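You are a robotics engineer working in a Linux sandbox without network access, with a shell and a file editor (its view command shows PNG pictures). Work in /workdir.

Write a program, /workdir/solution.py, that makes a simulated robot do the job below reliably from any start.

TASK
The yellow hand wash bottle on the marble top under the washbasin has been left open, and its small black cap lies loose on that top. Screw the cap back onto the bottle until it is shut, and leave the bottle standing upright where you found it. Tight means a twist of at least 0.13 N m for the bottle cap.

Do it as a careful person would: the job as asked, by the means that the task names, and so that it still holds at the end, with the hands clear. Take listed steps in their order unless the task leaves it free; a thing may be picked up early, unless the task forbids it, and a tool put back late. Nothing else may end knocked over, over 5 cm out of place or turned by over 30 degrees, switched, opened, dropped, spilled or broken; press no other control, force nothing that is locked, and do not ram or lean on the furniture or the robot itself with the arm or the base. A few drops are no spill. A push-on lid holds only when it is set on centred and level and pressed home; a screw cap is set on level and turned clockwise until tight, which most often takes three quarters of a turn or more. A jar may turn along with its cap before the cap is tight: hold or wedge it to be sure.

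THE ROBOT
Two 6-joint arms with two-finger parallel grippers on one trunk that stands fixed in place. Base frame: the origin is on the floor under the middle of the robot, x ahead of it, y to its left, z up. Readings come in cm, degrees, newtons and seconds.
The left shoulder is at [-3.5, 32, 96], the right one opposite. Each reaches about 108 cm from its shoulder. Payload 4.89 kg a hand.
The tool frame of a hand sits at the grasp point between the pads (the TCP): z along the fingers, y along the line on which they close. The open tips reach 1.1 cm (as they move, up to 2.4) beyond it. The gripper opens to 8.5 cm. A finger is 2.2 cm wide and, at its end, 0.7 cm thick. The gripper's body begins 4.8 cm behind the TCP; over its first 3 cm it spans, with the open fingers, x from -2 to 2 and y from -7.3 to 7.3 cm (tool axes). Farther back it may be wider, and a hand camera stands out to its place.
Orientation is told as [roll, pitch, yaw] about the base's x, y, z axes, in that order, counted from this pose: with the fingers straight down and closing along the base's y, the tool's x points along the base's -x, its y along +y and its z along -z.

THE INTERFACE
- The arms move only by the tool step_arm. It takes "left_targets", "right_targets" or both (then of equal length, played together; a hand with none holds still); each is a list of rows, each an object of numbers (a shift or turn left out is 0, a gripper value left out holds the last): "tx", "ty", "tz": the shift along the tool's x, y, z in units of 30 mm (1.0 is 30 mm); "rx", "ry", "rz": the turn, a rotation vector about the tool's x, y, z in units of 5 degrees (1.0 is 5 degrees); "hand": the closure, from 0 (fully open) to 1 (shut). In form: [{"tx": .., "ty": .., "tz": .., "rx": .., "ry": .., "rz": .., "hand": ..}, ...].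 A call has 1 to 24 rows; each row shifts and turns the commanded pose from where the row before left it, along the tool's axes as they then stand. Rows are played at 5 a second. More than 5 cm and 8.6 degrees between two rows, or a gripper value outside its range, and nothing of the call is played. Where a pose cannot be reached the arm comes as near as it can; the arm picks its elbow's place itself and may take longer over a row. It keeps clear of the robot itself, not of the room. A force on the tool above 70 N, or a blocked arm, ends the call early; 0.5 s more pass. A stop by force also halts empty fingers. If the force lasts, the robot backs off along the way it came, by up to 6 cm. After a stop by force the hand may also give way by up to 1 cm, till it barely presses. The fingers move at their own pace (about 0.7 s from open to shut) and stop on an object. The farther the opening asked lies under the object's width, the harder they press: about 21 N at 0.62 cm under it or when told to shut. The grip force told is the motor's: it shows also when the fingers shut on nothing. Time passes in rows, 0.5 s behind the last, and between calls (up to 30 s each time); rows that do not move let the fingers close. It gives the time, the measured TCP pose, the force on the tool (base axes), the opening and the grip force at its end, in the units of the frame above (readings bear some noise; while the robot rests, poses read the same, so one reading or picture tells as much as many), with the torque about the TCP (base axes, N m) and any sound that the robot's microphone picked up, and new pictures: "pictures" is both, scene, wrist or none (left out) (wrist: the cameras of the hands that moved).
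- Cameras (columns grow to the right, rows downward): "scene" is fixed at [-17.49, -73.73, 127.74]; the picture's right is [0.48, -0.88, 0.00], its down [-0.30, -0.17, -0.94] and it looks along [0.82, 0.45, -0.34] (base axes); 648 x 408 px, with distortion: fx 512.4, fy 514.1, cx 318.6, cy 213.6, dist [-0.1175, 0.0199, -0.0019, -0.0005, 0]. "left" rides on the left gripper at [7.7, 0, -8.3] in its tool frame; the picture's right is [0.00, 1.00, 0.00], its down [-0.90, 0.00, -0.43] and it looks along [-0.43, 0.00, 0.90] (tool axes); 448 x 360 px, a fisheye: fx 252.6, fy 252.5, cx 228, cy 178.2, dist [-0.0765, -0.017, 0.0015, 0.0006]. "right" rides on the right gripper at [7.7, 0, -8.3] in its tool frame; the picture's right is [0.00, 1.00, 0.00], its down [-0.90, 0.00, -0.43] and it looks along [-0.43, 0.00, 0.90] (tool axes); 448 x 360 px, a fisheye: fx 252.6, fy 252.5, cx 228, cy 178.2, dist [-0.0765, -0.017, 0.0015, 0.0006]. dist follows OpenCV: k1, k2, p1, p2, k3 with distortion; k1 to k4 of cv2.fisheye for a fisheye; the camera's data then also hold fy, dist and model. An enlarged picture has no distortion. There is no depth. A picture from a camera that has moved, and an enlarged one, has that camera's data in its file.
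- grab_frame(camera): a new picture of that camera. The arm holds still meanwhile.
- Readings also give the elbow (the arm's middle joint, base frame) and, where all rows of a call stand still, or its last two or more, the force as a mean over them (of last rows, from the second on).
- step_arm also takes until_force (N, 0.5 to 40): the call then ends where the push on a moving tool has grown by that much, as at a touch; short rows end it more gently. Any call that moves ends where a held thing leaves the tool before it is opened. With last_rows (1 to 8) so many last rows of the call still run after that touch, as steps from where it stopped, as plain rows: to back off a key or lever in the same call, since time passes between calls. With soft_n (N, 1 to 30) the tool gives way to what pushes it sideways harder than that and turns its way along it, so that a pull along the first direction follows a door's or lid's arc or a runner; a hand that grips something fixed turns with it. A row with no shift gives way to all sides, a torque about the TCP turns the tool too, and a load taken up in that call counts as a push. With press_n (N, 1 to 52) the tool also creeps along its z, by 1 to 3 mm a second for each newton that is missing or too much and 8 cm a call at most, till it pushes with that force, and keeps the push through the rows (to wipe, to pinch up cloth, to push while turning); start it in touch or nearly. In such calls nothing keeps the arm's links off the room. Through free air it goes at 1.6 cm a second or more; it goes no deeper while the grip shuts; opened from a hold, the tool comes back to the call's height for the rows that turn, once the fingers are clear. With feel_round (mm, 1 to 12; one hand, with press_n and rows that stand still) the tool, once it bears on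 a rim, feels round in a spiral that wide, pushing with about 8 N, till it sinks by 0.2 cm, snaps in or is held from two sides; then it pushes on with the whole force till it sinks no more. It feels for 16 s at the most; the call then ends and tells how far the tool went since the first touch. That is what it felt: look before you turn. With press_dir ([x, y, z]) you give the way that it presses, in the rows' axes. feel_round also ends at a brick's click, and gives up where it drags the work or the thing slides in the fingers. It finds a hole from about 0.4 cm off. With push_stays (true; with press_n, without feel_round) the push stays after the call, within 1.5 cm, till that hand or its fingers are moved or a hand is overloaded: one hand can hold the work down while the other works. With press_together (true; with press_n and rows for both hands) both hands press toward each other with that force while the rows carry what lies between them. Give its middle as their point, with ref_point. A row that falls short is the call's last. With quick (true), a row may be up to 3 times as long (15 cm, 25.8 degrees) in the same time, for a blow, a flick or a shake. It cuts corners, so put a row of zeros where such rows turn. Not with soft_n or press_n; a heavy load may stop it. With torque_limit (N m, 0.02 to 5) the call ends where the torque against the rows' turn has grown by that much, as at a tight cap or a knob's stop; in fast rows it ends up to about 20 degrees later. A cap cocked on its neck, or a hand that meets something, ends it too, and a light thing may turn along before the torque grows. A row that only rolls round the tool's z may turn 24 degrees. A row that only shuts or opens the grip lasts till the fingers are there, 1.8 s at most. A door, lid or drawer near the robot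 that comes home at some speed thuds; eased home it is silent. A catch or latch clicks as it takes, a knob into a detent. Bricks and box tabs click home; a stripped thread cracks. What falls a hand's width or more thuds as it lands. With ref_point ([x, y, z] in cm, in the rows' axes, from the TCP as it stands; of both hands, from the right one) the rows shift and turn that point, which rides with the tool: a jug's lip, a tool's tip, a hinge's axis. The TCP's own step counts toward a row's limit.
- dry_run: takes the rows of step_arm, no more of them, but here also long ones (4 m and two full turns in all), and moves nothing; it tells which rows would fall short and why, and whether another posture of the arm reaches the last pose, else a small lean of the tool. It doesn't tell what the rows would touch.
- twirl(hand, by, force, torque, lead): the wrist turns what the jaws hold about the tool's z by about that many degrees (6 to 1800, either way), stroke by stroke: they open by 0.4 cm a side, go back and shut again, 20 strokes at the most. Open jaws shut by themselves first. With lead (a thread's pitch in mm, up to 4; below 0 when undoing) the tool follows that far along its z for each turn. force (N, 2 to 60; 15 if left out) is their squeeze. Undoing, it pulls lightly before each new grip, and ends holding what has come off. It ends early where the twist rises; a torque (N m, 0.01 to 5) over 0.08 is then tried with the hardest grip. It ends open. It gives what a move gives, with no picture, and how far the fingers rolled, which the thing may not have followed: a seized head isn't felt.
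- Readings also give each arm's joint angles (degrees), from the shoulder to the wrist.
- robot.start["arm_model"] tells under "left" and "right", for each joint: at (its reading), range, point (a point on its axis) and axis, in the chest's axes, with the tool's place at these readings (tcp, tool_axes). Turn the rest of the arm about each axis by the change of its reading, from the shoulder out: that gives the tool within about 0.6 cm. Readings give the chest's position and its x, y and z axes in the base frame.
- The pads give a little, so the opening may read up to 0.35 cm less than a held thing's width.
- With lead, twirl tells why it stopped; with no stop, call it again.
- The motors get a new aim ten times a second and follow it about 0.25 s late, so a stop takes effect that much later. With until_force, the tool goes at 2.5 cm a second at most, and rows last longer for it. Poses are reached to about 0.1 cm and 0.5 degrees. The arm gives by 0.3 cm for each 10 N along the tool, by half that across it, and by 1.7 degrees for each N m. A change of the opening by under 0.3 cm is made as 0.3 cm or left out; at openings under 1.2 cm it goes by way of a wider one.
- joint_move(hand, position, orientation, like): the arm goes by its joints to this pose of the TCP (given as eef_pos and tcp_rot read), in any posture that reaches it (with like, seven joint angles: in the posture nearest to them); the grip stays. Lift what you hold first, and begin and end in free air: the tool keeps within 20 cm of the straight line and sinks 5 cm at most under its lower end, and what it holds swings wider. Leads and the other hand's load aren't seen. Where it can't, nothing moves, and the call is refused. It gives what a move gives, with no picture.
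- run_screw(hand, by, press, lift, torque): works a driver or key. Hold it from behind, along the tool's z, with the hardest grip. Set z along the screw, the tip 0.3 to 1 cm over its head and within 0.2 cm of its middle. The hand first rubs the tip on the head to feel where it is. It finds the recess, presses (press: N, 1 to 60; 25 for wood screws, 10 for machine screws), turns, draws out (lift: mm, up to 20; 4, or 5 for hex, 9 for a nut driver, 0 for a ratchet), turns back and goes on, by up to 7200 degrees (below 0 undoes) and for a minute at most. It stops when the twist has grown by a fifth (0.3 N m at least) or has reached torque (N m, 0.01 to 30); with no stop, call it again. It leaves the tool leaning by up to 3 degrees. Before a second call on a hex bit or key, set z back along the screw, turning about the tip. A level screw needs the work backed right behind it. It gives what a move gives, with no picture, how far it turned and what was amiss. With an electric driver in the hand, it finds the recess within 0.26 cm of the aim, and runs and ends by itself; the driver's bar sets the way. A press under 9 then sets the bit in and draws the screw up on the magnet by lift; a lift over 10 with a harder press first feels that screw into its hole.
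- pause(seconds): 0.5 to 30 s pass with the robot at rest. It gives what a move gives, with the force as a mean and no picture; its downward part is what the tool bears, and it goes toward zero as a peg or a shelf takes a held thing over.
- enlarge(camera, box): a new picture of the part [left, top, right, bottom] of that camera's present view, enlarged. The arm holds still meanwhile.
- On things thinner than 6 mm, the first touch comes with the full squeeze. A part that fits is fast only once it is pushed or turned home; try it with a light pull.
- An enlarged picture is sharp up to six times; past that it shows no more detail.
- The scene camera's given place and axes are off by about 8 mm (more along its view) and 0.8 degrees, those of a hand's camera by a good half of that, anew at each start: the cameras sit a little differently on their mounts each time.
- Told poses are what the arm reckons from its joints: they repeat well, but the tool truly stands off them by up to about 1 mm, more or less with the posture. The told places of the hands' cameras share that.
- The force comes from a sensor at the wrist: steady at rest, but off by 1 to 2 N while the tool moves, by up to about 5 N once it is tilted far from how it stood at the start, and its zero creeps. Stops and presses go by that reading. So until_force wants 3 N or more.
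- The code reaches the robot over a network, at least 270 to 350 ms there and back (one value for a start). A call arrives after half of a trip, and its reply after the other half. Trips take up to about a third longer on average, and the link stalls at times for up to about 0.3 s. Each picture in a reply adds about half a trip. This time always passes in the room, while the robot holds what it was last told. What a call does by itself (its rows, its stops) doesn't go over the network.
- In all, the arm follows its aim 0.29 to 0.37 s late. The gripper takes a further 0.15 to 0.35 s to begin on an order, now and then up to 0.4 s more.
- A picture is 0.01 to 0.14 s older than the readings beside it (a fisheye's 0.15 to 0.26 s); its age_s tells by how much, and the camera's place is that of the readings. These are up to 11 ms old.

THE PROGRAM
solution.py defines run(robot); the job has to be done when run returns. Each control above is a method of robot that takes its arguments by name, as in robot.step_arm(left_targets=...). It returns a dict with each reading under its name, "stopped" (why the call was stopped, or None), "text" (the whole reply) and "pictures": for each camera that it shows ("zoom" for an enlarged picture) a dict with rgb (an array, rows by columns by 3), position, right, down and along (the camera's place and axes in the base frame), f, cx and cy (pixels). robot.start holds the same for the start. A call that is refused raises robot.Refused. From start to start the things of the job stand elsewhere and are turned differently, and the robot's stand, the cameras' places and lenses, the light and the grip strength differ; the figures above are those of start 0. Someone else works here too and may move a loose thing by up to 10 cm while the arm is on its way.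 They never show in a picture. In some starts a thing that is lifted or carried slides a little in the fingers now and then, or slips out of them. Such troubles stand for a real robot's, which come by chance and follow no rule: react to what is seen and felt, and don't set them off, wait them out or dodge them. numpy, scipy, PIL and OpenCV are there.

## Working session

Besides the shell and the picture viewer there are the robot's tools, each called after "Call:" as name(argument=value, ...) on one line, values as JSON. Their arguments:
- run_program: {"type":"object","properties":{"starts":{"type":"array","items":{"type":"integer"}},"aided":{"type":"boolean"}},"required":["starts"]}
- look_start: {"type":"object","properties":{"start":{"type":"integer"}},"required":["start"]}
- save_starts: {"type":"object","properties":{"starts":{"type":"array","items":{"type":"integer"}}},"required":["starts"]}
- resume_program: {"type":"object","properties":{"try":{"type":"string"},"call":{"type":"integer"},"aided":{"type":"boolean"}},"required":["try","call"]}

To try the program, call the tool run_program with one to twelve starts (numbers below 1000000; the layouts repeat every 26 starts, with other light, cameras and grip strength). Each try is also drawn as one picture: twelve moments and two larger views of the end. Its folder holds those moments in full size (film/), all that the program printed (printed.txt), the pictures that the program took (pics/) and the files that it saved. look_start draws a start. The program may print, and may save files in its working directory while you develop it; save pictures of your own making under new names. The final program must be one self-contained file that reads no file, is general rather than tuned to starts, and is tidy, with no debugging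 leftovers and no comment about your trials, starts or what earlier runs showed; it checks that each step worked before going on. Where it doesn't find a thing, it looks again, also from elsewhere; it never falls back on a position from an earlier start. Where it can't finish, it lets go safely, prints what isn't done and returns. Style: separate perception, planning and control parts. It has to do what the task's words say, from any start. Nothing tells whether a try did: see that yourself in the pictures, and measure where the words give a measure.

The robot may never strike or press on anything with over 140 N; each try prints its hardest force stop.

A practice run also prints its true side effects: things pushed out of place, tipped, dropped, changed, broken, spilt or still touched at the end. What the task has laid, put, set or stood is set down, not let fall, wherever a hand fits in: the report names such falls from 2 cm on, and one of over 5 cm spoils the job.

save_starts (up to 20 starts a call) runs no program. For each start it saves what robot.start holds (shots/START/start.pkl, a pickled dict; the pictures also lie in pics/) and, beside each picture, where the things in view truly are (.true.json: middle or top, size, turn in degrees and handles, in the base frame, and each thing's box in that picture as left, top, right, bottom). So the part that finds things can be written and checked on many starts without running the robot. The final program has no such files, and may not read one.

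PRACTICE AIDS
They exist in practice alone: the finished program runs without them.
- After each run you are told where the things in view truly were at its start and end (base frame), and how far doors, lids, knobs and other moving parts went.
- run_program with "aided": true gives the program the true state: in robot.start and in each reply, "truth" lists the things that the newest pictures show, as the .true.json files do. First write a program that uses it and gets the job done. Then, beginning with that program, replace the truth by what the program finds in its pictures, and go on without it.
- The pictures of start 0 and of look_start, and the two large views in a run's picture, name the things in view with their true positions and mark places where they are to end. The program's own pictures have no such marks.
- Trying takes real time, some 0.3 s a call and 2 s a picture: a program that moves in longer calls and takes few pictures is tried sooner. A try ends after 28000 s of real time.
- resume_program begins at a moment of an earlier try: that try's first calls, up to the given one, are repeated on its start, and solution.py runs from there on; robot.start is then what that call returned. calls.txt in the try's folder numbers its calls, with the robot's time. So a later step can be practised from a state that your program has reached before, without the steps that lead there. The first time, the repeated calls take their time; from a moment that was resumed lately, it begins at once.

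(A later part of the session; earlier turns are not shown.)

Call:
run_program(starts=[2,3,4,5,6,7], aided=true)

```text
start 2: the program ran to its end; ended at 561 s after 314 calls; force stops 0; side effects: hand wash was pushed out of place; picture: runs/019_start2/film.png
truly, at the start (base frame, cm): hand wash bottle middle [86.9, -1.2, 85.0], turned 45.0 degrees; tap lever middle [101.0, 27.3, 107.1], turned to 0.0 degrees (shut 0.0, open 48.0); temperature knob middle [102.0, 27.3, 112.2], turned to 0.0 degrees (shut -45.0, open 45.0); bottle cap middle [70.0, 0.0, 77.3], turned 0.0 degrees
truly, at the end (base frame, cm): hand wash bottle middle [72.4, 2.9, 85.0], turned 43.0 degrees; bottle cap middle [72.4, 2.9, 93.1], turned -45.0 degrees; tap lever middle [101.0, 27.3, 107.1], turned to 0.0 degrees (shut 0.0, open 48.0); temperature knob middle [102.0, 27.3, 112.2], turned to 0.0 degrees (shut -45.0, open 45.0)
truly, parts that move: tap lever turns from 0 (shut) to 48 (open) degrees: 0 at the start, 0 to 0 on the way, 0 at the end; temperature knob turns from -45 (shut) to 45 (open) degrees: 0 at the start, 0 to 0 on the way, 0 at the end
 short).
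glance [82.698 -1.554] None
glance [82.674 -1.604] None
      INHAND 115 226.7 tle [0.1  0.01 9.09 0.  ] ['carry_bottle', 'return_to_bottle']
      INHAND 115 226.7 cap [0.03 0.05 0.99 0.  ] ['carry_bottle', 'return_to_bottle']
set down True [-10.258   4.594   0.05   -0.223   0.019  -0.309]
glance [72.403  3.056] None
flanks 0.8772458323996503
neck [72.359  2.956]
      INHAND 136 263.1 tle [-0.05  0.08 10.04  0.  ] ['start_thread', 'tighten']
      INHAND 136 263.1 cap [-0.03  0.05  1.94  0.  ] ['start_thread', 'tighten']
Setback: the left hand did not arrive (it fell short).
glance [72.369  2.993] None
glance [72.403  2.937] None
flanks 0.8833722823869462
neck [72.351  2.973]
      INHAND 165 311.2 tle [ 0.02  0.05 10.02  0.  ] ['start_thread', 'tighten']
      INHAND 165 311.2 cap [0.01 0.04 1.92 0.  ] ['start_thread', 'tighten']
Setback: the left hand did not arrive (it fell short).
glance [72.382  2.898] None
glance [72.394  2.972] None
flanks 0.885513894856501
neck [72.326  2.976]
      INHAND 194 359.8 tle [-0.01  0.07 10.01  0.  ] ['start_thread', 'tighten']
      INHAND 194 359.8 cap [-0.01  0.05  1.91  0.  ] ['start_thread', 'tighten']
Setback: the left hand did not arrive (it fell short).
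glance [72.374  2.933] None
glance [72.41   2.912] None
flanks 0.8622815122526845
neck [72.35   2.972]
      INHAND 223 407.3 tle [ 0.06 -0.01  9.96  0.  ] ['start_thread', 'tighten']
      INHAND 223 407.3 cap [ 0.08 -0.03  1.86  0.  ] ['start_thread', 'tighten']
Setback: the left hand did not arrive (it fell short).
glance [72.375  2.929] None
glance [72.397  2.919] None
flanks 0.8865114965616353
neck [72.353  2.971]
      INHAND 252 455.3 tle [ 0.15 -0.    9.98  0.  ] ['start_thread', 'tighten']
      INHAND 252 455.3 cap [ 0.12 -0.    1.88  0.  ] ['start_thread', 'tighten']
Setback: the left hand did not arrive (it fell short).
glance [72.348  2.949] None
glance [72.417  2.897] None
flanks 0.8922993774743065
neck [72.349  2.957]
      INHAND 281 503.4 tle [ 0.12 -0.04  9.96  0.  ] ['start_thread', 'tighten']
      INHAND 281 503.4 cap [ 0.09 -0.04  1.86  0.  ] ['start_thread', 'tighten']
Setback: the left hand did not arrive (it fell short).
glance [72.375  2.933] None
glance [72.379  2.958] None
flanks 0.8864134256171884
neck [72.359  2.954]
      INHAND 310 551.1 tle [0.12 0.06 9.95 0.  ] ['start_thread', 'tighten']
      INHAND 310 551.1 cap [0.09 0.06 1.85 0.  ] ['start_thread', 'tighten']
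Setback: the left hand did not arrive (it fell short).

start 3: the program ran to its end; ended at 266 s after 198 calls; force stops 0; side effects: hand wash/cap on the floor; picture: runs/019_start3/film.png
truly, at the start (base frame, cm): hand wash bottle middle [83.3, -6.1, 85.0], turned -24.0 degrees; tap lever middle [96.0, 22.3, 107.1], turned to 0.0 degrees (shut 0.0, open 48.0); temperature knob middle [97.0, 22.3, 112.2], turned to 0.0 degrees (shut -45.0, open 45.0)
truly, at the end (base frame, cm): hand wash bottle middle [83.3, -6.1, 85.0], turned -24.0 degrees; tap lever middle [96.0, 22.3, 107.1], turned to 0.0 degrees (shut 0.0, open 48.0); temperature knob middle [97.0, 22.3, 112.2], turned to 0.0 degrees (shut -45.0, open 45.0)
truly, parts that move: tap lever turns from 0 (shut) to 48 (open) degrees: 0 at the start, 0 to 0 on the way, 0 at the end; temperature knob turns from -45 (shut) to 45 (open) degrees: 0 at the start, 0 to 0 on the way, 0 at the end; vanity drawer slides from 0 (shut) to 300 (open) mm: 0 at the start, 0 to 0 on the way, 0 at the end
73, -6.621]))
glance [83.46  -6.086] [65.111 -5.025]
cap [65.039 -4.978 76.6  ] [-0.394  0.124  0.029 -0.13  -0.331  0.047] 0.02128169637524357
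      INHAND 34 67.3 cap [0.04 0.01 1.86 0.1 ] ['pick_cap', 'put_cap_on']
      STOP 35 stopped in row 10 (right hand): the held thing left the tool; the commanded pose is now the measured one
Setback: the right hand did not arrive (stopped in row 10 (right hand): the held thing left the tool; the commanded pose is now the measured one).
plan None
glance [83.347 -6.14 ] None
plan None
glance [83.365 -6.153] None
plan None
glance [83.373 -6.146] None
plan None
glance [83.36  -6.144] None
plan None
glance [83.378 -6.145] None
plan None
glance [83.376 -6.147] None
Setback: no way was found to bring cap and bottle together.
plan None
glance [83.341 -6.139] None
plan None
glance [83.357 -6.145] None
plan None
glance [83.37  -6.157] None
plan None
glance [83.379 -6.144] None
plan None
glance [83.35  -6.148] None
plan None
glance [83.361 -6.149] None
Setback: no way was found to bring cap and bottle together.
plan None
glance [83.373 -6.15 ] None
plan None
glance [83.369 -6.158] None
plan None
glance [83.381 -6.145] None
plan None
glance [83.354 -6.149] None
plan None
glance [83.374 -6.148] None
plan None
glance [83.363 -6.142] None
Setback: no way was found to bring cap and bottle together.
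plan None
glance [83.379 -6.144] None
plan None
glance [83.37  -6.157] None
plan None
glance [83.359 -6.143] None
plan None
glance [83.398 -6.16 ] None
plan None
glance [83.354 -6.143] None
plan None
glance [83.376 -6.142] None
Setback: no way was found to bring cap and bottle together.
plan None
glance [83.389 -6.149] None
plan None
glance [83.371 -6.143] None
plan None
glance [83.388 -6.145] None
plan None
glance [83.354 -6.15 ] None
plan None
glance [83.369 -6.147] None
plan None
glance [83.356 -6.144] None
Setback: no way was found to bring cap and bottle together.
plan None
glance [83.367 -6.153] None
plan None
glance [83.368 -6.148] None
plan None
glance [83.372 -6.152] None
plan None
glance [83.367 -6.147] None
plan None
glance [83.362 -6.144] None
plan None
glance [83.378 -6.14 ] None
Setback: no way was found to bring cap and bottle together.
plan None
glance [83.389 -6.153] None
plan None
glance [83.373 -6.153] None
plan None
glance [83.352 -6.135] None
plan None
glance [83.376 -6.149] None
plan None
glance [83.364 -6.152] None
plan None
glance [83.366 -6.143] None
Setback: no way was found to bring cap and bottle together.

start 4: the program ran to its end; ended at 199 s after 82 calls; force stops 0; side effects: none; picture: runs/019_start4/film.png
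truly, at the start (base frame, cm): hand wash bottle middle [70.2, -1.4, 85.0], turned -113.0 degrees; temperature knob middle [87.0, 27.3, 112.2], turned to 0.0 degrees (shut -45.0, open 45.0); tap lever middle [86.0, 27.3, 107.1], turned to 0.0 degrees (shut 0.0, open 48.0); bottle cap middle [55.0, 0.0, 77.3], turned 0.0 degrees
truly, at the end (base frame, cm): hand wash bottle middle [70.2, -1.4, 85.0], turned -120.0 degrees; bar of soap middle [53.0, -62.0, 79.0], turned -90.0 degrees; soap dish middle [53.0, -62.0, 77.8], turned -90.0 degrees; tap lever middle [86.0, 27.3, 107.1], turned to 0.0 degrees (shut 0.0, open 48.0); basin plug middle [66.0, -58.0, 78.1], turned 0.0 degrees
truly, parts that move: temperature knob turns from -45 (shut) to 45 (open) degrees: 0 at the start, 0 to 0 on the way, 0 at the end; tap lever turns from 0 (shut) to 48 (open) degrees: 0 at the start, 0 to 0 on the way, 0 at the end; soap pump slides from 0 (shut) to 13 (open) mm: -0 at the start, -0 to -0 on the way, -0 at the end; vanity drawer slides from 0 (shut) to 300 (open) mm: 0 at the start, 0 to 0 on the way, 0 at the end
plan WorkPlan(capper='left', holder='right', capping_spot=array([70.067, -1.529]), holding_spot=array([70.067, -1.529]))
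      TRUTH 1 5.9 tle [70.2, -1.4, 85.0] -113.0 0
      TRUTH 1 5.9 cap [55.0, 0.0, 77.3] 0.0 0
glance [70.326 -1.95 ] [54.78  -0.603]
calibrated [54.966 -0.018] [-0.582 -0.047  0.474 -0.161 -0.214  0.019] 0.0053956022297108755
glance [70.386 -1.349] [55.014 -0.021]
stand Washstand(centre=array([70.282, 19.217]), yaw=np.float64(-0.1426533250308553))
plan WorkPlan(capper='left', holder='right', capping_spot=array([70.386, -1.349]), holding_spot=array([70.386, -1.349]))
glance [70.404 -1.348] [54.991  0.002]
cap [54.963 -0.022 76.6  ] [-0.731 -0.04   0.447 -0.121  0.086 -0.075] 0.010289220957409886
      INHAND 35 69.8 cap [-0.06 -0.01  1.88  0.1 ] ['pick_cap', 'put_cap_on']
      INHAND 36 74.5 tle [-0.03  0.16 12.17  0.  ] ['travel', 'measure_neck']
      INHAND 36 74.5 cap [-0.2   0.04  1.97  0.3 ] ['travel', 'measure_neck']
glance [70.065 -1.047] None
      INHAND 39 77.8 tle [ 0.3  -0.16 12.16  0.  ] ['travel', 'measure_neck']
      INHAND 42 82.7 tle [-0.1  -0.3  12.18  0.  ] ['travel', 'measure_neck']
      INHAND 45 90.4 tle [ 0.11  0.31 12.15  0.  ] ['travel', 'measure_neck']
flanks 0.8854162580154425
neck [70.149 -1.419]
held [-0.256  0.002  2.729]
      INHAND 51 97.7 tle [-0.12 -0.12 11.7   0.  ] ['settle', 'set_cap_on']
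      INHAND 53 102.5 tle [-0.35 -0.03 10.31  0.1 ] ['set_cap_on', 'put_cap_on']
      INHAND 53 102.5 cap [-0.12 -0.04  2.01  0.1 ] ['set_cap_on', 'put_cap_on']
held [-0.226  0.004  2.712]
peck [ 0.054 -0.02  -0.803]
      TRUTH 56 106.1 tle [69.9, -1.4, 85.0] -113.0 0
      TRUTH 56 106.1 cap [69.9, -1.4, 93.3] 176.0 0
      INHAND 60 118.0 tle [-0.06  0.16 10.19  0.1 ] ['start_thread', 'tighten']
      INHAND 60 118.0 cap [0.   0.01 1.89 0.1 ] ['start_thread', 'tighten']
holder [2.4, -0.1, 0.2] 4.65 33.1 33.7
      STOP 67 the twist at the wrist rose to the torque asked for
turned 368.0
      INHAND 69 171.5 tle [0.02 0.08 9.93 0.  ] ['final_twist', 'screw_home']
      INHAND 69 171.5 cap [0.06 0.05 1.93 0.  ] ['final_twist', 'screw_home']
torques [0.18 0.24]
glance None None
home [70.149 -1.419] [70.203 -1.439]

start 5: the program ran to its end; ended at 136 s after 86 calls; force stops 0; side effects: none; picture: runs/019_start5/film.png
truly, at the start (base frame, cm): hand wash bottle middle [81.3, 10.3, 85.0], turned -10.0 degrees; tap lever middle [91.0, 37.3, 107.1], turned to 0.0 degrees (shut 0.0, open 48.0); temperature knob middle [92.0, 37.3, 112.2], turned to 0.0 degrees (shut -45.0, open 45.0); bottle cap middle [60.0, 10.0, 77.3], turned 0.0 degrees
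truly, at the end (base frame, cm): hand wash bottle middle [81.3, 10.3, 85.0], turned -10.0 degrees; bottle cap middle [60.0, 10.0, 77.3], turned 0.0 degrees; tap lever middle [91.0, 37.3, 107.1], turned to 0.0 degrees (shut 0.0, open 48.0); temperature knob middle [92.0, 37.3, 112.2], turned to 0.0 degrees (shut -45.0, open 45.0); bar of soap middle [58.0, -52.0, 79.0], turned -90.0 degrees; soap dish middle [58.0, -52.0, 77.8], turned -90.0 degrees; open tin of marble wax middle [67.5, -57.5, 78.1], turned -90.0 degrees; basin plug middle [71.0, -48.0, 78.1], turned 0.0 degrees; soap pump middle [83.8, -52.0, 91.9], slid to -0.0 (shut 0.0, open 1.3)
truly, parts that move: tap lever turns from 0 (shut) to 48 (open) degrees: 0 at the start, 0 to 0 on the way, 0 at the end; temperature knob turns from -45 (shut) to 45 (open) degrees: 0 at the start, 0 to 0 on the way, 0 at the end; soap pump slides from 0 (shut) to 13 (open) mm: -0 at the start, -0 to -0 on the way, -0 at the end
plan WorkPlan(capper='left', holder='right', capping_spot=array([77.498,  8.426]), holding_spot=array([77.498,  8.426]))
      TRUTH 1 6.4 tle [81.3, 10.3, 85.0] -10.0 0
      TRUTH 3 11.8 cap [60.0, 10.0, 77.3] 0.0 0
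glance [82.28  10.648] [60.377 10.39 ]
calibrated [59.975 10.12 ] [ 0.192  0.205  0.554 -0.241  0.152 -0.039] 0.005263274351299311
glance [81.544 10.408] [60.044 10.125]
stand Washstand(centre=array([75.452, 29.365]), yaw=np.float64(-0.3869770975815136))
plan WorkPlan(capper='left', holder='right', capping_spot=array([79.061,  8.441]), holding_spot=array([79.061,  8.441]))
Setback: the bottle is no longer where it was.
plan WorkPlan(capper='left', holder='right', capping_spot=array([78.311,  8.446]), holding_spot=array([78.311,  8.446]))
Setback: the bottle is no longer where it was.
plan WorkPlan(capper='left', holder='right', capping_spot=array([78.311,  8.446]), holding_spot=array([78.311,  8.446]))
Setback: the bottle is no longer where it was.
plan WorkPlan(capper='left', holder='right', capping_spot=array([78.311,  8.446]), holding_spot=array([78.311,  8.446]))
Setback: the bottle is no longer where it was.
plan WorkPlan(capper='left', holder='right', capping_spot=array([78.311,  8.446]), holding_spot=array([78.311,  8.446]))
Setback: the bottle is no longer where it was.
plan WorkPlan(capper='left', holder='right', capping_spot=array([78.311,  8.446]), holding_spot=array([78.311,  8.446]))
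Setback: the bottle is no longer where it was.
plan WorkPlan(capper='left', holder='right', capping_spot=array([78.311,  8.446]), holding_spot=array([78.311,  8.446]))
Setback: the bottle is no longer where it was.
plan WorkPlan(capper='left', holder='right', capping_spot=array([77.561,  8.451]), holding_spot=array([77.561,  8.451]))
Setback: the bottle is no longer where it was.

start 6: the program ran to its end; ended at 379 s after 237 calls; force stops 0; side effects: hand wash was pushed out of place; picture: runs/019_start6/film.png
truly, at the start (base frame, cm): hand wash bottle middle [45.8, -52.7, 85.0], turned -120.0 degrees; bottle cap middle [38.9, -45.9, 77.3], turned -45.0 degrees; temperature knob middle [80.8, -49.2, 112.2], turned to 0.0 degrees (shut -45.0, open 45.0); tap lever middle [80.1, -48.5, 107.1], turned to 0.0 degrees (shut 0.0, open 48.0)
truly, at the end (base frame, cm): hand wash bottle middle [41.4, -49.5, 85.0], turned -123.0 degrees; bottle cap middle [41.4, -49.5, 93.0], turned 90.0 degrees; tap lever middle [80.1, -48.5, 107.1], turned to 0.0 degrees (shut 0.0, open 48.0); temperature knob middle [80.8, -49.2, 112.2], turned to 0.0 degrees (shut -45.0, open 45.0)
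truly, parts that move: temperature knob turns from -45 (shut) to 45 (open) degrees: 0 at the start, 0 to 0 on the way, 0 at the end; tap lever turns from 0 (shut) to 48 (open) degrees: 0 at the start, 0 to 0 on the way, 0 at the end; vanity drawer slides from 0 (shut) to 300 (open) mm: 0 at the start, 0 to 0 on the way, 0 at the end
0.04 11.3   0.  ] ['settle', 'set_cap_on']
      INHAND 64 115.2 tle [ 0.08  0.18 10.08  0.1 ] ['set_cap_on', 'put_cap_on']
held [ 0.002 -0.068  2.474]
peck [ 0.043 -0.046 -0.794]
      TRUTH 67 119.0 tle [45.5, -52.8, 85.0] -120.0 0
      TRUTH 67 119.0 cap [45.5, -52.8, 93.3] 89.0 0
      INHAND 70 124.6 tle [ 0.2   0.08 10.16  0.1 ] ['start_thread', 'tighten']
      INHAND 70 124.6 cap [0.27 0.02 1.86 0.  ] ['start_thread', 'tighten']
set down True [-4.66   3.38  -0.18   0.056  0.083 -0.   ]
      TRUTH 76 141.5 tle [40.9, -49.4, 85.0] -122.0 0
      TRUTH 76 141.5 cap [40.9, -49.4, 93.1] -91.0 0
      INHAND 79 145.7 tle [-0.17 -0.07  9.94  0.1 ] ['tighten', 'do']
      INHAND 79 145.7 cap [-0.21 -0.03  1.74  0.1 ] ['tighten', 'do']
holder [-1.6, 1.8, -2.9] 4.77 29.4 30.3
      TRUTH 85 190.2 tle [41.4, -49.5, 85.0] -123.0 0
      TRUTH 85 190.2 cap [41.4, -49.5, 93.0] 91.0 0
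      STOP 85 the twist at the wrist rose to the torque asked for
turned 345.0
      INHAND 87 193.3 tle [-0.12 -0.05  9.85  0.  ] ['final_twist', 'screw_home']
      INHAND 87 193.3 cap [-0.03  0.    1.85  0.  ] ['final_twist', 'screw_home']
torques [0.17 0.23]
glance [ 43.55  -48.555] None
glance [ 41.511 -49.447] None
glance [ 43.539 -48.573] None
glance [ 41.502 -49.515] None
Setback: the bottle does not stay in one place.
glance [ 43.605 -48.784] None
glance [ 41.546 -49.452] None
glance [ 43.659 -48.676] None
glance [ 41.539 -49.475] None
Setback: the bottle does not stay in one place.
glance [ 43.754 -48.836] None
glance [ 41.477 -49.466] None
glance [ 43.764 -48.413] None
glance [ 41.536 -49.434] None
Setback: the bottle does not stay in one place.
glance [ 43.721 -48.811] None
glance [ 41.521 -49.491] None
glance [ 43.913 -48.871] None
glance [ 41.529 -49.461] None
Setback: the bottle does not stay in one place.
glance [ 43.764 -48.863] None
glance [ 41.533 -49.442] None
glance [ 43.716 -48.849] None
glance [ 41.489 -49.48 ] None
Setback: the bottle does not stay in one place.
glance [ 43.49  -48.509] None
glance [ 41.543 -49.466] None
glance [ 43.955 -48.818] None
glance [ 41.534 -49.423] None
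Setback: the bottle does not stay in one place.
glance [ 43.692 -48.841] None
glance [ 41.55  -49.438] None
glance [ 43.568 -48.581] None
glance [ 41.538 -49.457] None
Setback: the bottle does not stay in one place.
glance [ 43.713 -48.895] None
glance [ 41.532 -49.44 ] None
glance [ 43.949 -48.878] None
glance [ 41.531 -49.448] None
Setback: the bottle does not stay in one place.

start 7: the program ran to its end; ended at 283 s after 122 calls; force stops 0; side effects: none; picture: runs/019_start7/film.png
truly, at the start (base frame, cm): hand wash bottle middle [66.6, -69.4, 85.0], turned 99.0 degrees; bottle cap middle [46.0, -45.9, 77.3], turned -45.0 degrees
truly, at the end (base frame, cm): hand wash bottle middle [66.6, -69.4, 85.0], turned 95.0 degrees; bottle cap middle [66.6, -69.4, 93.0], turned 107.0 degrees; tap lever middle [87.2, -48.5, 107.1], turned to 0.0 degrees (shut 0.0, open 48.0); temperature knob middle [87.9, -49.2, 112.2], turned to 0.0 degrees (shut -45.0, open 45.0)
truly, parts that move: tap lever turns from 0 (shut) to 48 (open) degrees: 0 at the start, 0 to 0 on the way, 0 at the end; temperature knob turns from -45 (shut) to 45 (open) degrees: 0 at the start, 0 to 0 on the way, 0 at the end; vanity drawer slides from 0 (shut) to 300 (open) mm: 0 at the start, 0 to 0 on the way, 0 at the end
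024  0.083  0.022] 0.00393408098585886
glance [ 66.827 -69.614] [ 45.995 -45.909]
stand Washstand(centre=array([ 70.543, -43.153]), yaw=np.float64(-45.396529863011345))
plan WorkPlan(capper='right', holder='left', capping_spot=array([ 57.77 , -59.965]), holding_spot=array([ 49.343, -51.421]))
glance [ 66.736 -69.526] None
      INHAND 25 58.5 tle [2.84 0.04 8.42 0.1 ] ['carry_bottle', 'put_cap_on']
set down True [-9.125  9.613 -0.078 -0.036 -0.221  0.015]
      TRUTH 29 69.3 tle [57.6, -59.8, 85.0] 99.0 0
plan WorkPlan(capper='right', holder='left', capping_spot=array([ 57.622, -59.951]), holding_spot=array([ 49.343, -51.421]))
glance [ 57.782 -59.785] [ 45.989 -45.976]
cap [ 45.932 -45.9    76.6  ] [ 0.115 -0.139 -0.14   0.16   0.059 -0.52 ] 0.01260988772918162
      INHAND 46 101.5 cap [-0.19 -0.06  1.94  0.  ] ['pick_cap', 'put_cap_on']
      INHAND 47 105.4 tle [ 0.06 -0.1  12.13  0.  ] ['travel', 'measure_neck']
glance [ 57.547 -59.644] None
      INHAND 50 108.7 tle [-0.26 -0.1  12.11  0.  ] ['travel', 'measure_neck']
      INHAND 53 113.7 tle [ 0.02 -0.26 12.13  0.  ] ['travel', 'measure_neck']
flanks 0.938529181768208
neck [ 57.607 -59.696]
held [-0.204 -0.047  2.679]
      INHAND 61 124.5 tle [ 0.03 -0.1  11.6   0.  ] ['settle', 'set_cap_on']
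      INHAND 70 140.7 tle [-0.09  0.02 10.17  0.  ] ['set_cap_on', 'put_cap_on']
held [-0.164 -0.015  2.645]
peck [ 0.001 -0.051 -0.875]
      INHAND 76 150.6 tle [-0.15 -0.05 10.17  0.1 ] ['start_thread', 'tighten']
      INHAND 76 150.6 cap [-0.1  -0.    1.87  0.1 ] ['start_thread', 'tighten']
      INHAND 80 164.5 tle [-0.13 -0.03  9.99  0.  ] ['haul', 'tighten']
set down True [-8.25  8.34 -0.18  0.    0.    0.  ]
      INHAND 85 173.2 tle [-0.27  0.06 10.03  0.  ] ['tighten', 'do']
      INHAND 85 173.2 cap [-0.19  0.06  1.93  0.  ] ['tighten', 'do']
holder [0.5, 1.0, -1.1] 4.72 39.7 39.9
      STOP 91 the twist at the wrist rose to the torque asked for
turned 339.0
      INHAND 93 222.5 tle [-0.17 -0.03  9.92  0.  ] ['final_twist', 'screw_home']
      INHAND 93 222.5 cap [-0.06  0.01  1.92  0.  ] ['final_twist', 'screw_home']
torques [0.18 0.23]
glance [ 49.549 -51.638] None
glance [ 49.507 -51.595] None
      INHAND 113 259.9 tle [3.82 0.02 8.11 0.  ] ['carry_bottle', 'put_bottle_back']
      INHAND 113 259.9 cap [0.07 0.01 1.05 0.  ] ['carry_bottle', 'put_bottle_back']
set down True [ 17.143 -17.883   0.04    0.086   0.058   0.247]
glance [ 66.703 -69.554] None
home [ 66.736 -69.526] [ 66.703 -69.554]
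```

```bash
cd /workdir; ls; ls dev dev/src runs; wc -l dev/src/*; cat dev/build.sh
```

```text
dev
pics
runs
shots
solution.py
start0
dev:
a.png
b.png
ba.py
base.py
build.sh
c.png
cal4.pkl
calls.py
cam.py
d.png
dbg.py
e1.py
e2.py
e3.py
e4.py
e5.py
e6.py
e7.py
e8.py
e9.py
fitroom.py
lib0.py
logger.py
mont.py
pics.py
prof.py
q.py
roomdef.py
sheet.py
sheet2.py
src
tcap.py
tfine.py
tplan.py
tstand.py
unwrap.py
v1.py
wire.py
wire2.py

dev/src:
00_head.py
10_see.py
11_see.py
20_plan.py
21_plan.py
30_control.py
40_job.py

runs:
002_start2
003_start4
004_start4
005_start0
005_start1
005_start13
005_start2
005_start3
005_start5
005_start6
005_start7
006_start4
007_start4
008_start4
009_start4
010_start4
011_start1
012_start1
015_start1
016_start1
017_start0
017_start1
018_start1
019_start2
019_start3
019_start4
019_start5
019_start6
019_start7
  165 dev/src/00_head.py
  204 dev/src/10_see.py
  172 dev/src/11_see.py
  138 dev/src/20_plan.py
  227 dev/src/21_plan.py
  131 dev/src/30_control.py
  400 dev/src/40_job.py
 1437 total
#!/bin/sh
cd /workdir
if [ "$1" = final ]; then cat dev/src/[0-9]*.py > solution.py; else cat dev/src/[0-9]*.py dev/logger.py > solution.py; fi
python -c "import ast;ast.parse(open('solution.py').read())"; wc -l solution.py
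```

```bash
cd /workdir; cat dev/src/00_head.py dev/src/10_see.py
```

```text
"""Screw the loose black cap back onto the yellow hand wash bottle.

One hand (the capper) picks the cap up and screws it on from above, the other (the holder)
grips the bottle's body against the twist. Where the bottle stands too close to the wall or
too far away for that, it is carried along the marble top and put back afterwards.

Units are cm, degrees, N and N m. A pose is [x, y, z, lean_x, lean_y, yaw] in the base frame:
the fingers point down, are turned by yaw and are then tilted by the rotation vector lean.
"""
import copy
from dataclasses import dataclass

import cv2
import numpy as np
from scipy import ndimage
from scipy.optimize import least_squares
from scipy.signal import fftconvolve
from scipy.spatial.transform import Rotation

# ======================================================================================
# Sizes of things
# ======================================================================================

CAP_RADIUS = 1.205
CAP_HEIGHT = 1.43
CAP_DROP = 0.83           # how far the cap sinks over the neck before its thread bears
THREAD_PITCH = 0.3
BOTTLE_RADIUS = 2.4
BOTTLE_HEIGHT = 16.8
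BODY_HEIGHT = 12.7        # of the straight part below the shoulder
NECK_RADIUS = 1.0

# The washstand, in its own frame: origin under the middle of the basin, x towards the wall.
TOP_Z = 76.6
TOP_LOW = np.array([-21.0, -23.9])
TOP_HIGH = np.array([19.3, 22.8])
BASIN_RADIUS = 17.6
RIM_Z = 91.0
DRAIN_Z = 79.2
FIXTURES = {
    "cabinet": ([-22, -24, 0], [20, 23, TOP_Z - 1.2]),
    "wall": ([19.3, -200, 0], [40, 200, 250]),
    "ledge": ([17, -200, 122], [40, 200, 128]),
    "mirror": ([9.5, -26, 127.5], [40, 26, 200]),
    "spout": ([1.5, -3, 104], [40, 1, 114]),
    "tap lever": ([12, -4, 104], [40, 11, 115]),
    "towel rail": ([9, -73, 50], [40, -38, 82]),
    "side cabinet": ([-50, -140, 0], [40, -70, 103]),
    "plant": ([-8, 32, 0], [40, 90, 135]),
}

# The robot.
ROBOT_BEAM = ([-12, -53, 60], [15, 53, 81])
FULL_OPENING = 8.5
FINGERS_DOWN = np.diag([-1.0, 1.0, -1.0])
UP = np.array([0.0, 0.0, 1.0])
NECK_TOP_Z = TOP_Z + BOTTLE_HEIGHT


class Setback(Exception):
    """A step did not work out; the job may go on after a fresh look."""


# ======================================================================================
# Geometry
# ======================================================================================

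def unit(v):
    return v / np.linalg.norm(v, axis=-1, keepdims=True)


def heading_vector(degrees):
    angle = np.radians(degrees)
    return np.stack([np.cos(angle), np.sin(angle)], axis=-1)


def heading_of(v):
    return np.degrees(np.arctan2(v[..., 1], v[..., 0]))


def wrap(degrees):
    return (degrees + 180.0) % 360.0 - 180.0


def at_height(xy, z):
    xy = np.asarray(xy, float)
    return np.concatenate([xy[..., :2], np.broadcast_to(z, xy.shape[:-1])[..., None]], axis=-1)


def make_pose(point, yaw, lean=0.0, towards=None, ahead=0.0):
    """The pose that has `point` on the tool's axis, `ahead` of the TCP, leaning `towards` a heading."""
    dx, dy = heading_vector(yaw if towards is None else towards)
    return advanced(np.array([*point, lean * dy, -lean * dx, yaw], float), -ahead)


def tool_axes(poses):
    poses = np.asarray(poses, float)
    lean = Rotation.from_rotvec(at_height(poses[..., 3:5], 0.0), degrees=True)
    yaw = Rotation.from_rotvec(poses[..., 5:6] * [0.0, 0.0, 1.0], degrees=True)
    return (lean * yaw).as_matrix() @ FINGERS_DOWN


def pose_from_axes(point, axes, near_yaw):
    swing = np.cross([0.0, 0.0, -1.0], axes[:, 2])
    sine = np.linalg.norm(swing)
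    lean = swing * np.degrees(np.arctan2(sine, -axes[2, 2])) / max(sine, 1e-9)
    level = Rotation.from_rotvec(-lean, degrees=True).as_matrix() @ axes
    return np.array([*point, *lean[:2], near_yaw + wrap(heading_of(-level[:, 0]) - near_yaw)])


def shifted(pose, shift=(0.0, 0.0, 0.0), turn=0.0):
    return pose + np.array([*shift, 0.0, 0.0, turn])


def raised(pose, by):
    return shifted(pose, (0.0, 0.0, by))


def advanced(pose, by):
    return shifted(pose, tool_axes(pose)[:, 2] * by)


def subdivide(waypoints, step, turn):
    """Poses along the waypoints, at most `step` and `turn` apart, the first and last included."""
    poses = [np.asarray(waypoints[0], float)]
    for goal in waypoints[1:]:
        change = goal - poses[-1]
        angle = np.linalg.norm(change[3:5]) + abs(change[5])
        count = int(np.ceil(max(np.linalg.norm(change[:3]) / step, angle / turn, 1e-9)))
        poses.extend(np.linspace(poses[-1], goal, count + 1)[1:])
    return np.array(poses)


def tip_reach(opening):
    """How far the finger tips stand out beyond the TCP."""
    return 2.42 - 1.3 * (opening / FULL_OPENING) ** 2.7


@dataclass
class Washstand:
    """Where the washstand is in the base frame."""
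    centre: np.ndarray
    yaw: float

    def _turn(self):
        c, s = heading_vector(self.yaw)
        return np.array([[c, s], [-s, c]])

    def to_base(self, points):
        points = np.array(points, float)
        points[..., :2] = points[..., :2] @ self._turn() + self.centre
        return points

    def to_own(self, points):
        points = np.array(points, float)
        points[..., :2] = (points[..., :2] - self.centre) @ self._turn().T
        return points

    def has_room(self, xy, from_edge, from_basin):
        """Whether points lie on the free part of the marble top."""
        own = self.to_own(xy)[..., :2]
        inside = np.all((own > TOP_LOW + from_edge) & (own < TOP_HIGH - from_edge), axis=-1)
        return inside & (np.linalg.norm(own, axis=-1) > BASIN_RADIUS + from_basin)


# ======================================================================================
# Perception
# ======================================================================================

class View:
    """A picture, the camera that took it and, for a hand's camera, the tool's axes at the time."""

    def __init__(self, picture, tool=None):
        self.tool = np.eye(3) if tool is None else tool
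        self.told_position = np.array(picture["position"], float)
        self.told_axes = np.column_stack([picture[name] for name in ("right", "down", "along")])
        self.position, self.axes = self.told_position, self.told_axes
        self.focal = np.array([picture["f"], picture.get("fy", picture["f"])])
        self.centre = np.array([picture["cx"], picture["cy"]])
        self.fisheye = picture.get("model") == "fisheye"
        self.distortion = picture.get("dist")
        self.colour = np.log(cv2.GaussianBlur(picture["rgb"].astype(np.float32), (0, 0), 0.8) + 8.0)
        self.masked = np.zeros(self.colour.shape[:2], np.uint8)

    def mounted(self, mount):
        """The same view from a camera that is shifted and turned on its mount (tool axes)."""
        view = copy.copy(self)
        view.position = self.told_position + self.tool @ mount[:3]
        view.axes = Rotation.from_rotvec(self.tool @ mount[3:], degrees=True).as_matrix() @ self.told_axes
        return view

    def project(self, points):
        """Pixels of points in the base frame; NaN outside the lens's field."""
        local = (points - self.position) @ self.axes
        side = np.maximum(np.linalg.norm(local[..., :2], axis=-1, keepdims=True), 1e-9)
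        angle = np.arctan2(side, local[..., 2:])
        angle[angle > (1.35 if self.fisheye else 1.0)] = np.nan
        if self.fisheye:
            plane = local[..., :2] / side * angle * np.polyval([*self.distortion[::-1], 1.0], angle ** 2)
        else:
            plane = local[..., :2] / side * np.tan(angle)
            if self.distortion is not None:
                k1, k2, p1, p2, k3 = self.distortion
                square = np.sum(plane ** 2, axis=-1, keepdims=True)
                plane = plane * (np.polyval([k3, k2, k1, 1.0], square) + 2 * (plane @ [p2, p1])[..., None]) \
                    + square * [p2, p1]
        return plane * self.focal + self.centre

    def mask_spheres(self, spheres):
        """Rules out the pixels that the robot's own parts may cover."""
        distances = np.linalg.norm(spheres[:, :3] - self.position, axis=1)
        for pixel, radius, distance in zip(self.project(spheres[:, :3]), spheres[:, 3] + 0.5, distances):
            if np.isfinite(pixel).all() and distance > 1.5 * radius:
                size = self.focal[0] * np.arcsin(radius / distance)
                cv2.circle(self.masked, tuple(map(int, pixel)), int(1.1 * size), 1, -1)

    def colours_at(self, pixels):
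        """Logarithms of red, green and blue at the pixels; NaN where the picture does not tell."""
        where = np.nan_to_num(pixels[..., ::-1], nan=-9.0).reshape(-1, 2).T
        values = np.stack([ndimage.map_coordinates(self.colour[..., band], where, order=1, cval=np.nan)
                           for band in range(3)], axis=-1)
        values[ndimage.map_coordinates(self.masked, where, order=0) > 0] = np.nan
        return values.reshape(*pixels.shape[:-1], 3)

    def colours_of(self, points, stand=None):
        """The colours seen towards points in the base frame; NaN also where the basin hides them."""
        values = self.colours_at(self.project(points))
        if stand is not None:
            values[behind_basin(stand, self.position, points)] = np.nan
        return values


def behind_basin(stand, eye, points):
    """Whether the basin stands between the eye and the points."""
    sight = eye - points
    below_rim = np.clip((RIM_Z - points[..., 2]) / np.maximum(sight[..., 2], 1e-6), 0.0, 1.0)
    offset, flat = stand.centre - points[..., :2], sight[..., :2]
    nearest = np.clip(np.sum(offset * flat, axis=-1) / np.maximum(np.sum(flat ** 2, axis=-1), 1e-9), 0.0, below_rim)
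    return (np.linalg.norm(offset - nearest[..., None] * flat, axis=-1) < BASIN_RADIUS + 0.2) & (below_rim > 0)


def brightness(colours):
    return colours.mean(axis=-1)


def darkness(colours):
    return -brightness(colours)


def blueness(colours):
    return colours[..., 2]


def goldness(colours):
    return colours[..., 1] - colours[..., 2]


def known_mean(values, axis=-1, least=0.0):
    """The mean of the values that are known, or NaN where less than a share of them is."""
    known = np.isfinite(values)
    mean = np.where(known, values, 0.0).sum(axis=axis) / np.maximum(known.sum(axis=axis), 1)
    return np.where(known.mean(axis=axis) > least, mean, np.nan)


def ring(radius, count):
    return radius * heading_vector(np.arange(count) * 360.0 / count)


def grid_of(low, high, step):
    return np.moveaxis(np.mgrid[low[0]:high[0]:step, low[1]:high[1]:step], 0, -1)


def find_edges(view, points, outward, reach, feature, least):
    """Looks across a predicted outline for where the feature falls most steeply on the way out.

    Returns the edge's pixels, its normals in the picture and which of the points have an edge.
    """
    pixels = view.project(points)
    tangent = unit(view.project(points + 0.01 * outward[1]) - pixels)
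    normals = tangent[:, ::-1] * [1.0, -1.0]
    normals *= np.sign(np.sum(normals * (view.project(points + 0.01 * outward[0]) - pixels), axis=1))[:, None]
    steps = np.arange(-reach - 1.0, reach + 1.01, 0.5)
    profiles = feature(view.colours_at(pixels[:, None] + steps[:, None] * normals[:, None]))
    fall = np.nan_to_num(profiles[:, :-2] - profiles[:, 2:])
    peak = fall[:, 1:-1].argmax(axis=1) + 1
    before, at, after = (fall[np.arange(len(peak)), peak + shift] for shift in (-1, 0, 1))
    offsets = steps[peak + 1] + 0.25 * (after - before) / np.maximum(2 * at - before - after, 1e-9)
    found = (at > least) & (at >= np.maximum(before, after)) & np.isfinite(profiles).all(axis=1)
    return pixels + offsets[:, None] * normals, normals, found


# ---------------------------------------- washstand

def washstand_outline(stand):
    """Points on the basin's rim and on the top's three free edges, with outward and along directions."""
    around = ring(1.0, 90)
    points, outward = [at_height(around * BASIN_RADIUS, RIM_Z)], [around]
    (front, right), (back, left) = TOP_LOW, TOP_HIGH
    for start, end, normal in (([front, right], [front, left], [-1, 0]), ([front, right], [back, right], [0, -1]),
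                               ([front, left], [back, left], [0, 1])):
        points.append(at_height(np.linspace(start, end, 32)[1:-1], TOP_Z))
        outward.append(np.tile(normal, (30, 1)))
    points = np.vstack(points)
    outward = at_height(stand.to_base(np.vstack(outward)) - stand.centre, 0.0)
    return stand.to_base(points), np.array([outward, np.cross([0.0, 0.0, 1.0], outward)])


def basin_evidence(view, grid, step):
    """For each place of the grid, how much the view shows a round rim and a gold drain there."""
    along_x, along_y = np.gradient(brightness(view.colours_of(at_height(grid, RIM_Z))), step)
    slope = np.nan_to_num(along_x + 1j * along_y)
    kernel = grid_of([-BASIN_RADIUS - 2] * 2, [BASIN_RADIUS + 2] * 2, step)
    kernel = (kernel - kernel.mean(axis=(0, 1))) @ [1, 1j] + 1e-9
    on_rim = np.exp(-0.5 * ((np.abs(kernel) - BASIN_RADIUS) / 0.6) ** 2)
    rim = fftconvolve(slope ** 2 / (np.abs(slope) ** 2 + 0.02 ** 2),
                      on_rim / on_rim.sum() * (np.abs(kernel) / kernel) ** 2, mode="same").real
    gold = goldness(view.colours_of(at_height(grid, DRAIN_Z)))
    spot = ndimage.gaussian_filter(np.nan_to_num(gold), 1.0 / step)
    surround = ring(5.0 / step, 12).round().astype(int)
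    surround = np.max([np.roll(spot, shift, axis=(0, 1)) for shift in surround], axis=0)
    return rim + np.clip(spot - surround, 0.0, 0.3)


def top_evidence(views, stand):
    """How much brighter the top is than what lies beyond its edges, if it stands like this."""
    points, (outward, _) = washstand_outline(stand)
    on_top = points[:, 2] == TOP_Z
    inside, outside = points[on_top] - outward[on_top], points[on_top] + outward[on_top]
    contrasts = [blueness(view.colours_of(inside, stand) - view.colours_of(outside, stand)) for view in views]
    return np.nansum(np.clip(contrasts, -0.3, 0.3))


def fit_washstand(views, stand, reaches):
    """Fits the washstand to the edges in the views; also tells how many points bear it out."""
    def misfits(guess, edges):
        points = washstand_outline(Washstand(guess[:2], guess[2]))[0]
        return np.concatenate([np.sum((view.project(points[found]) - pixels[found]) * normals[found], axis=1)
                               for view, (pixels, normals, found) in zip(views, edges)])

    support = 0
    for reach in reaches:
        points, directions = washstand_outline(stand)
        edges = [find_edges(view, points, directions, reach, blueness, 0.02) for view in views]
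        for view, (_, _, found) in zip(views, edges):
            found &= ~behind_basin(stand, view.position, points)
        if sum(found.sum() for _, _, found in edges) < 20:
            return stand, 0
        fit = least_squares(lambda guess: np.nan_to_num(misfits(guess, edges)), [*stand.centre, stand.yaw],
                            loss="cauchy", f_scale=reach / 3)
        stand, support = Washstand(fit.x[:2], fit.x[2]), np.count_nonzero(np.abs(fit.fun) < reach / 2)
    return stand, support


def find_washstand(views):
    """The washstand before the robot, or None."""
    step = 0.5
    grid = grid_of([0.0, -120.0], [140.0, 120.0], step)
    evidence = sum(basin_evidence(view, grid, step) for view in views)
    peaks = np.argwhere(evidence == ndimage.maximum_filter(evidence, 25))
    candidates = []
    for peak in sorted(map(tuple, peaks), key=lambda peak: -evidence[peak])[:3]:
        stands = [Washstand(grid[peak], yaw) for yaw in heading_of(grid[peak]) + np.arange(-80.0, 80.0, 2.0)]
        stand = max(stands, key=lambda stand: top_evidence(views, stand))
        stand, support = fit_washstand(views, stand, (12.0, 8.0, 6.0))
        candidates.append((evidence[peak] + support / 200 + top_evidence(views, stand) / 40, stand))
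    merit, stand = max(candidates, key=lambda candidate: candidate[0])
    return stand if merit > 2.2 else None
```

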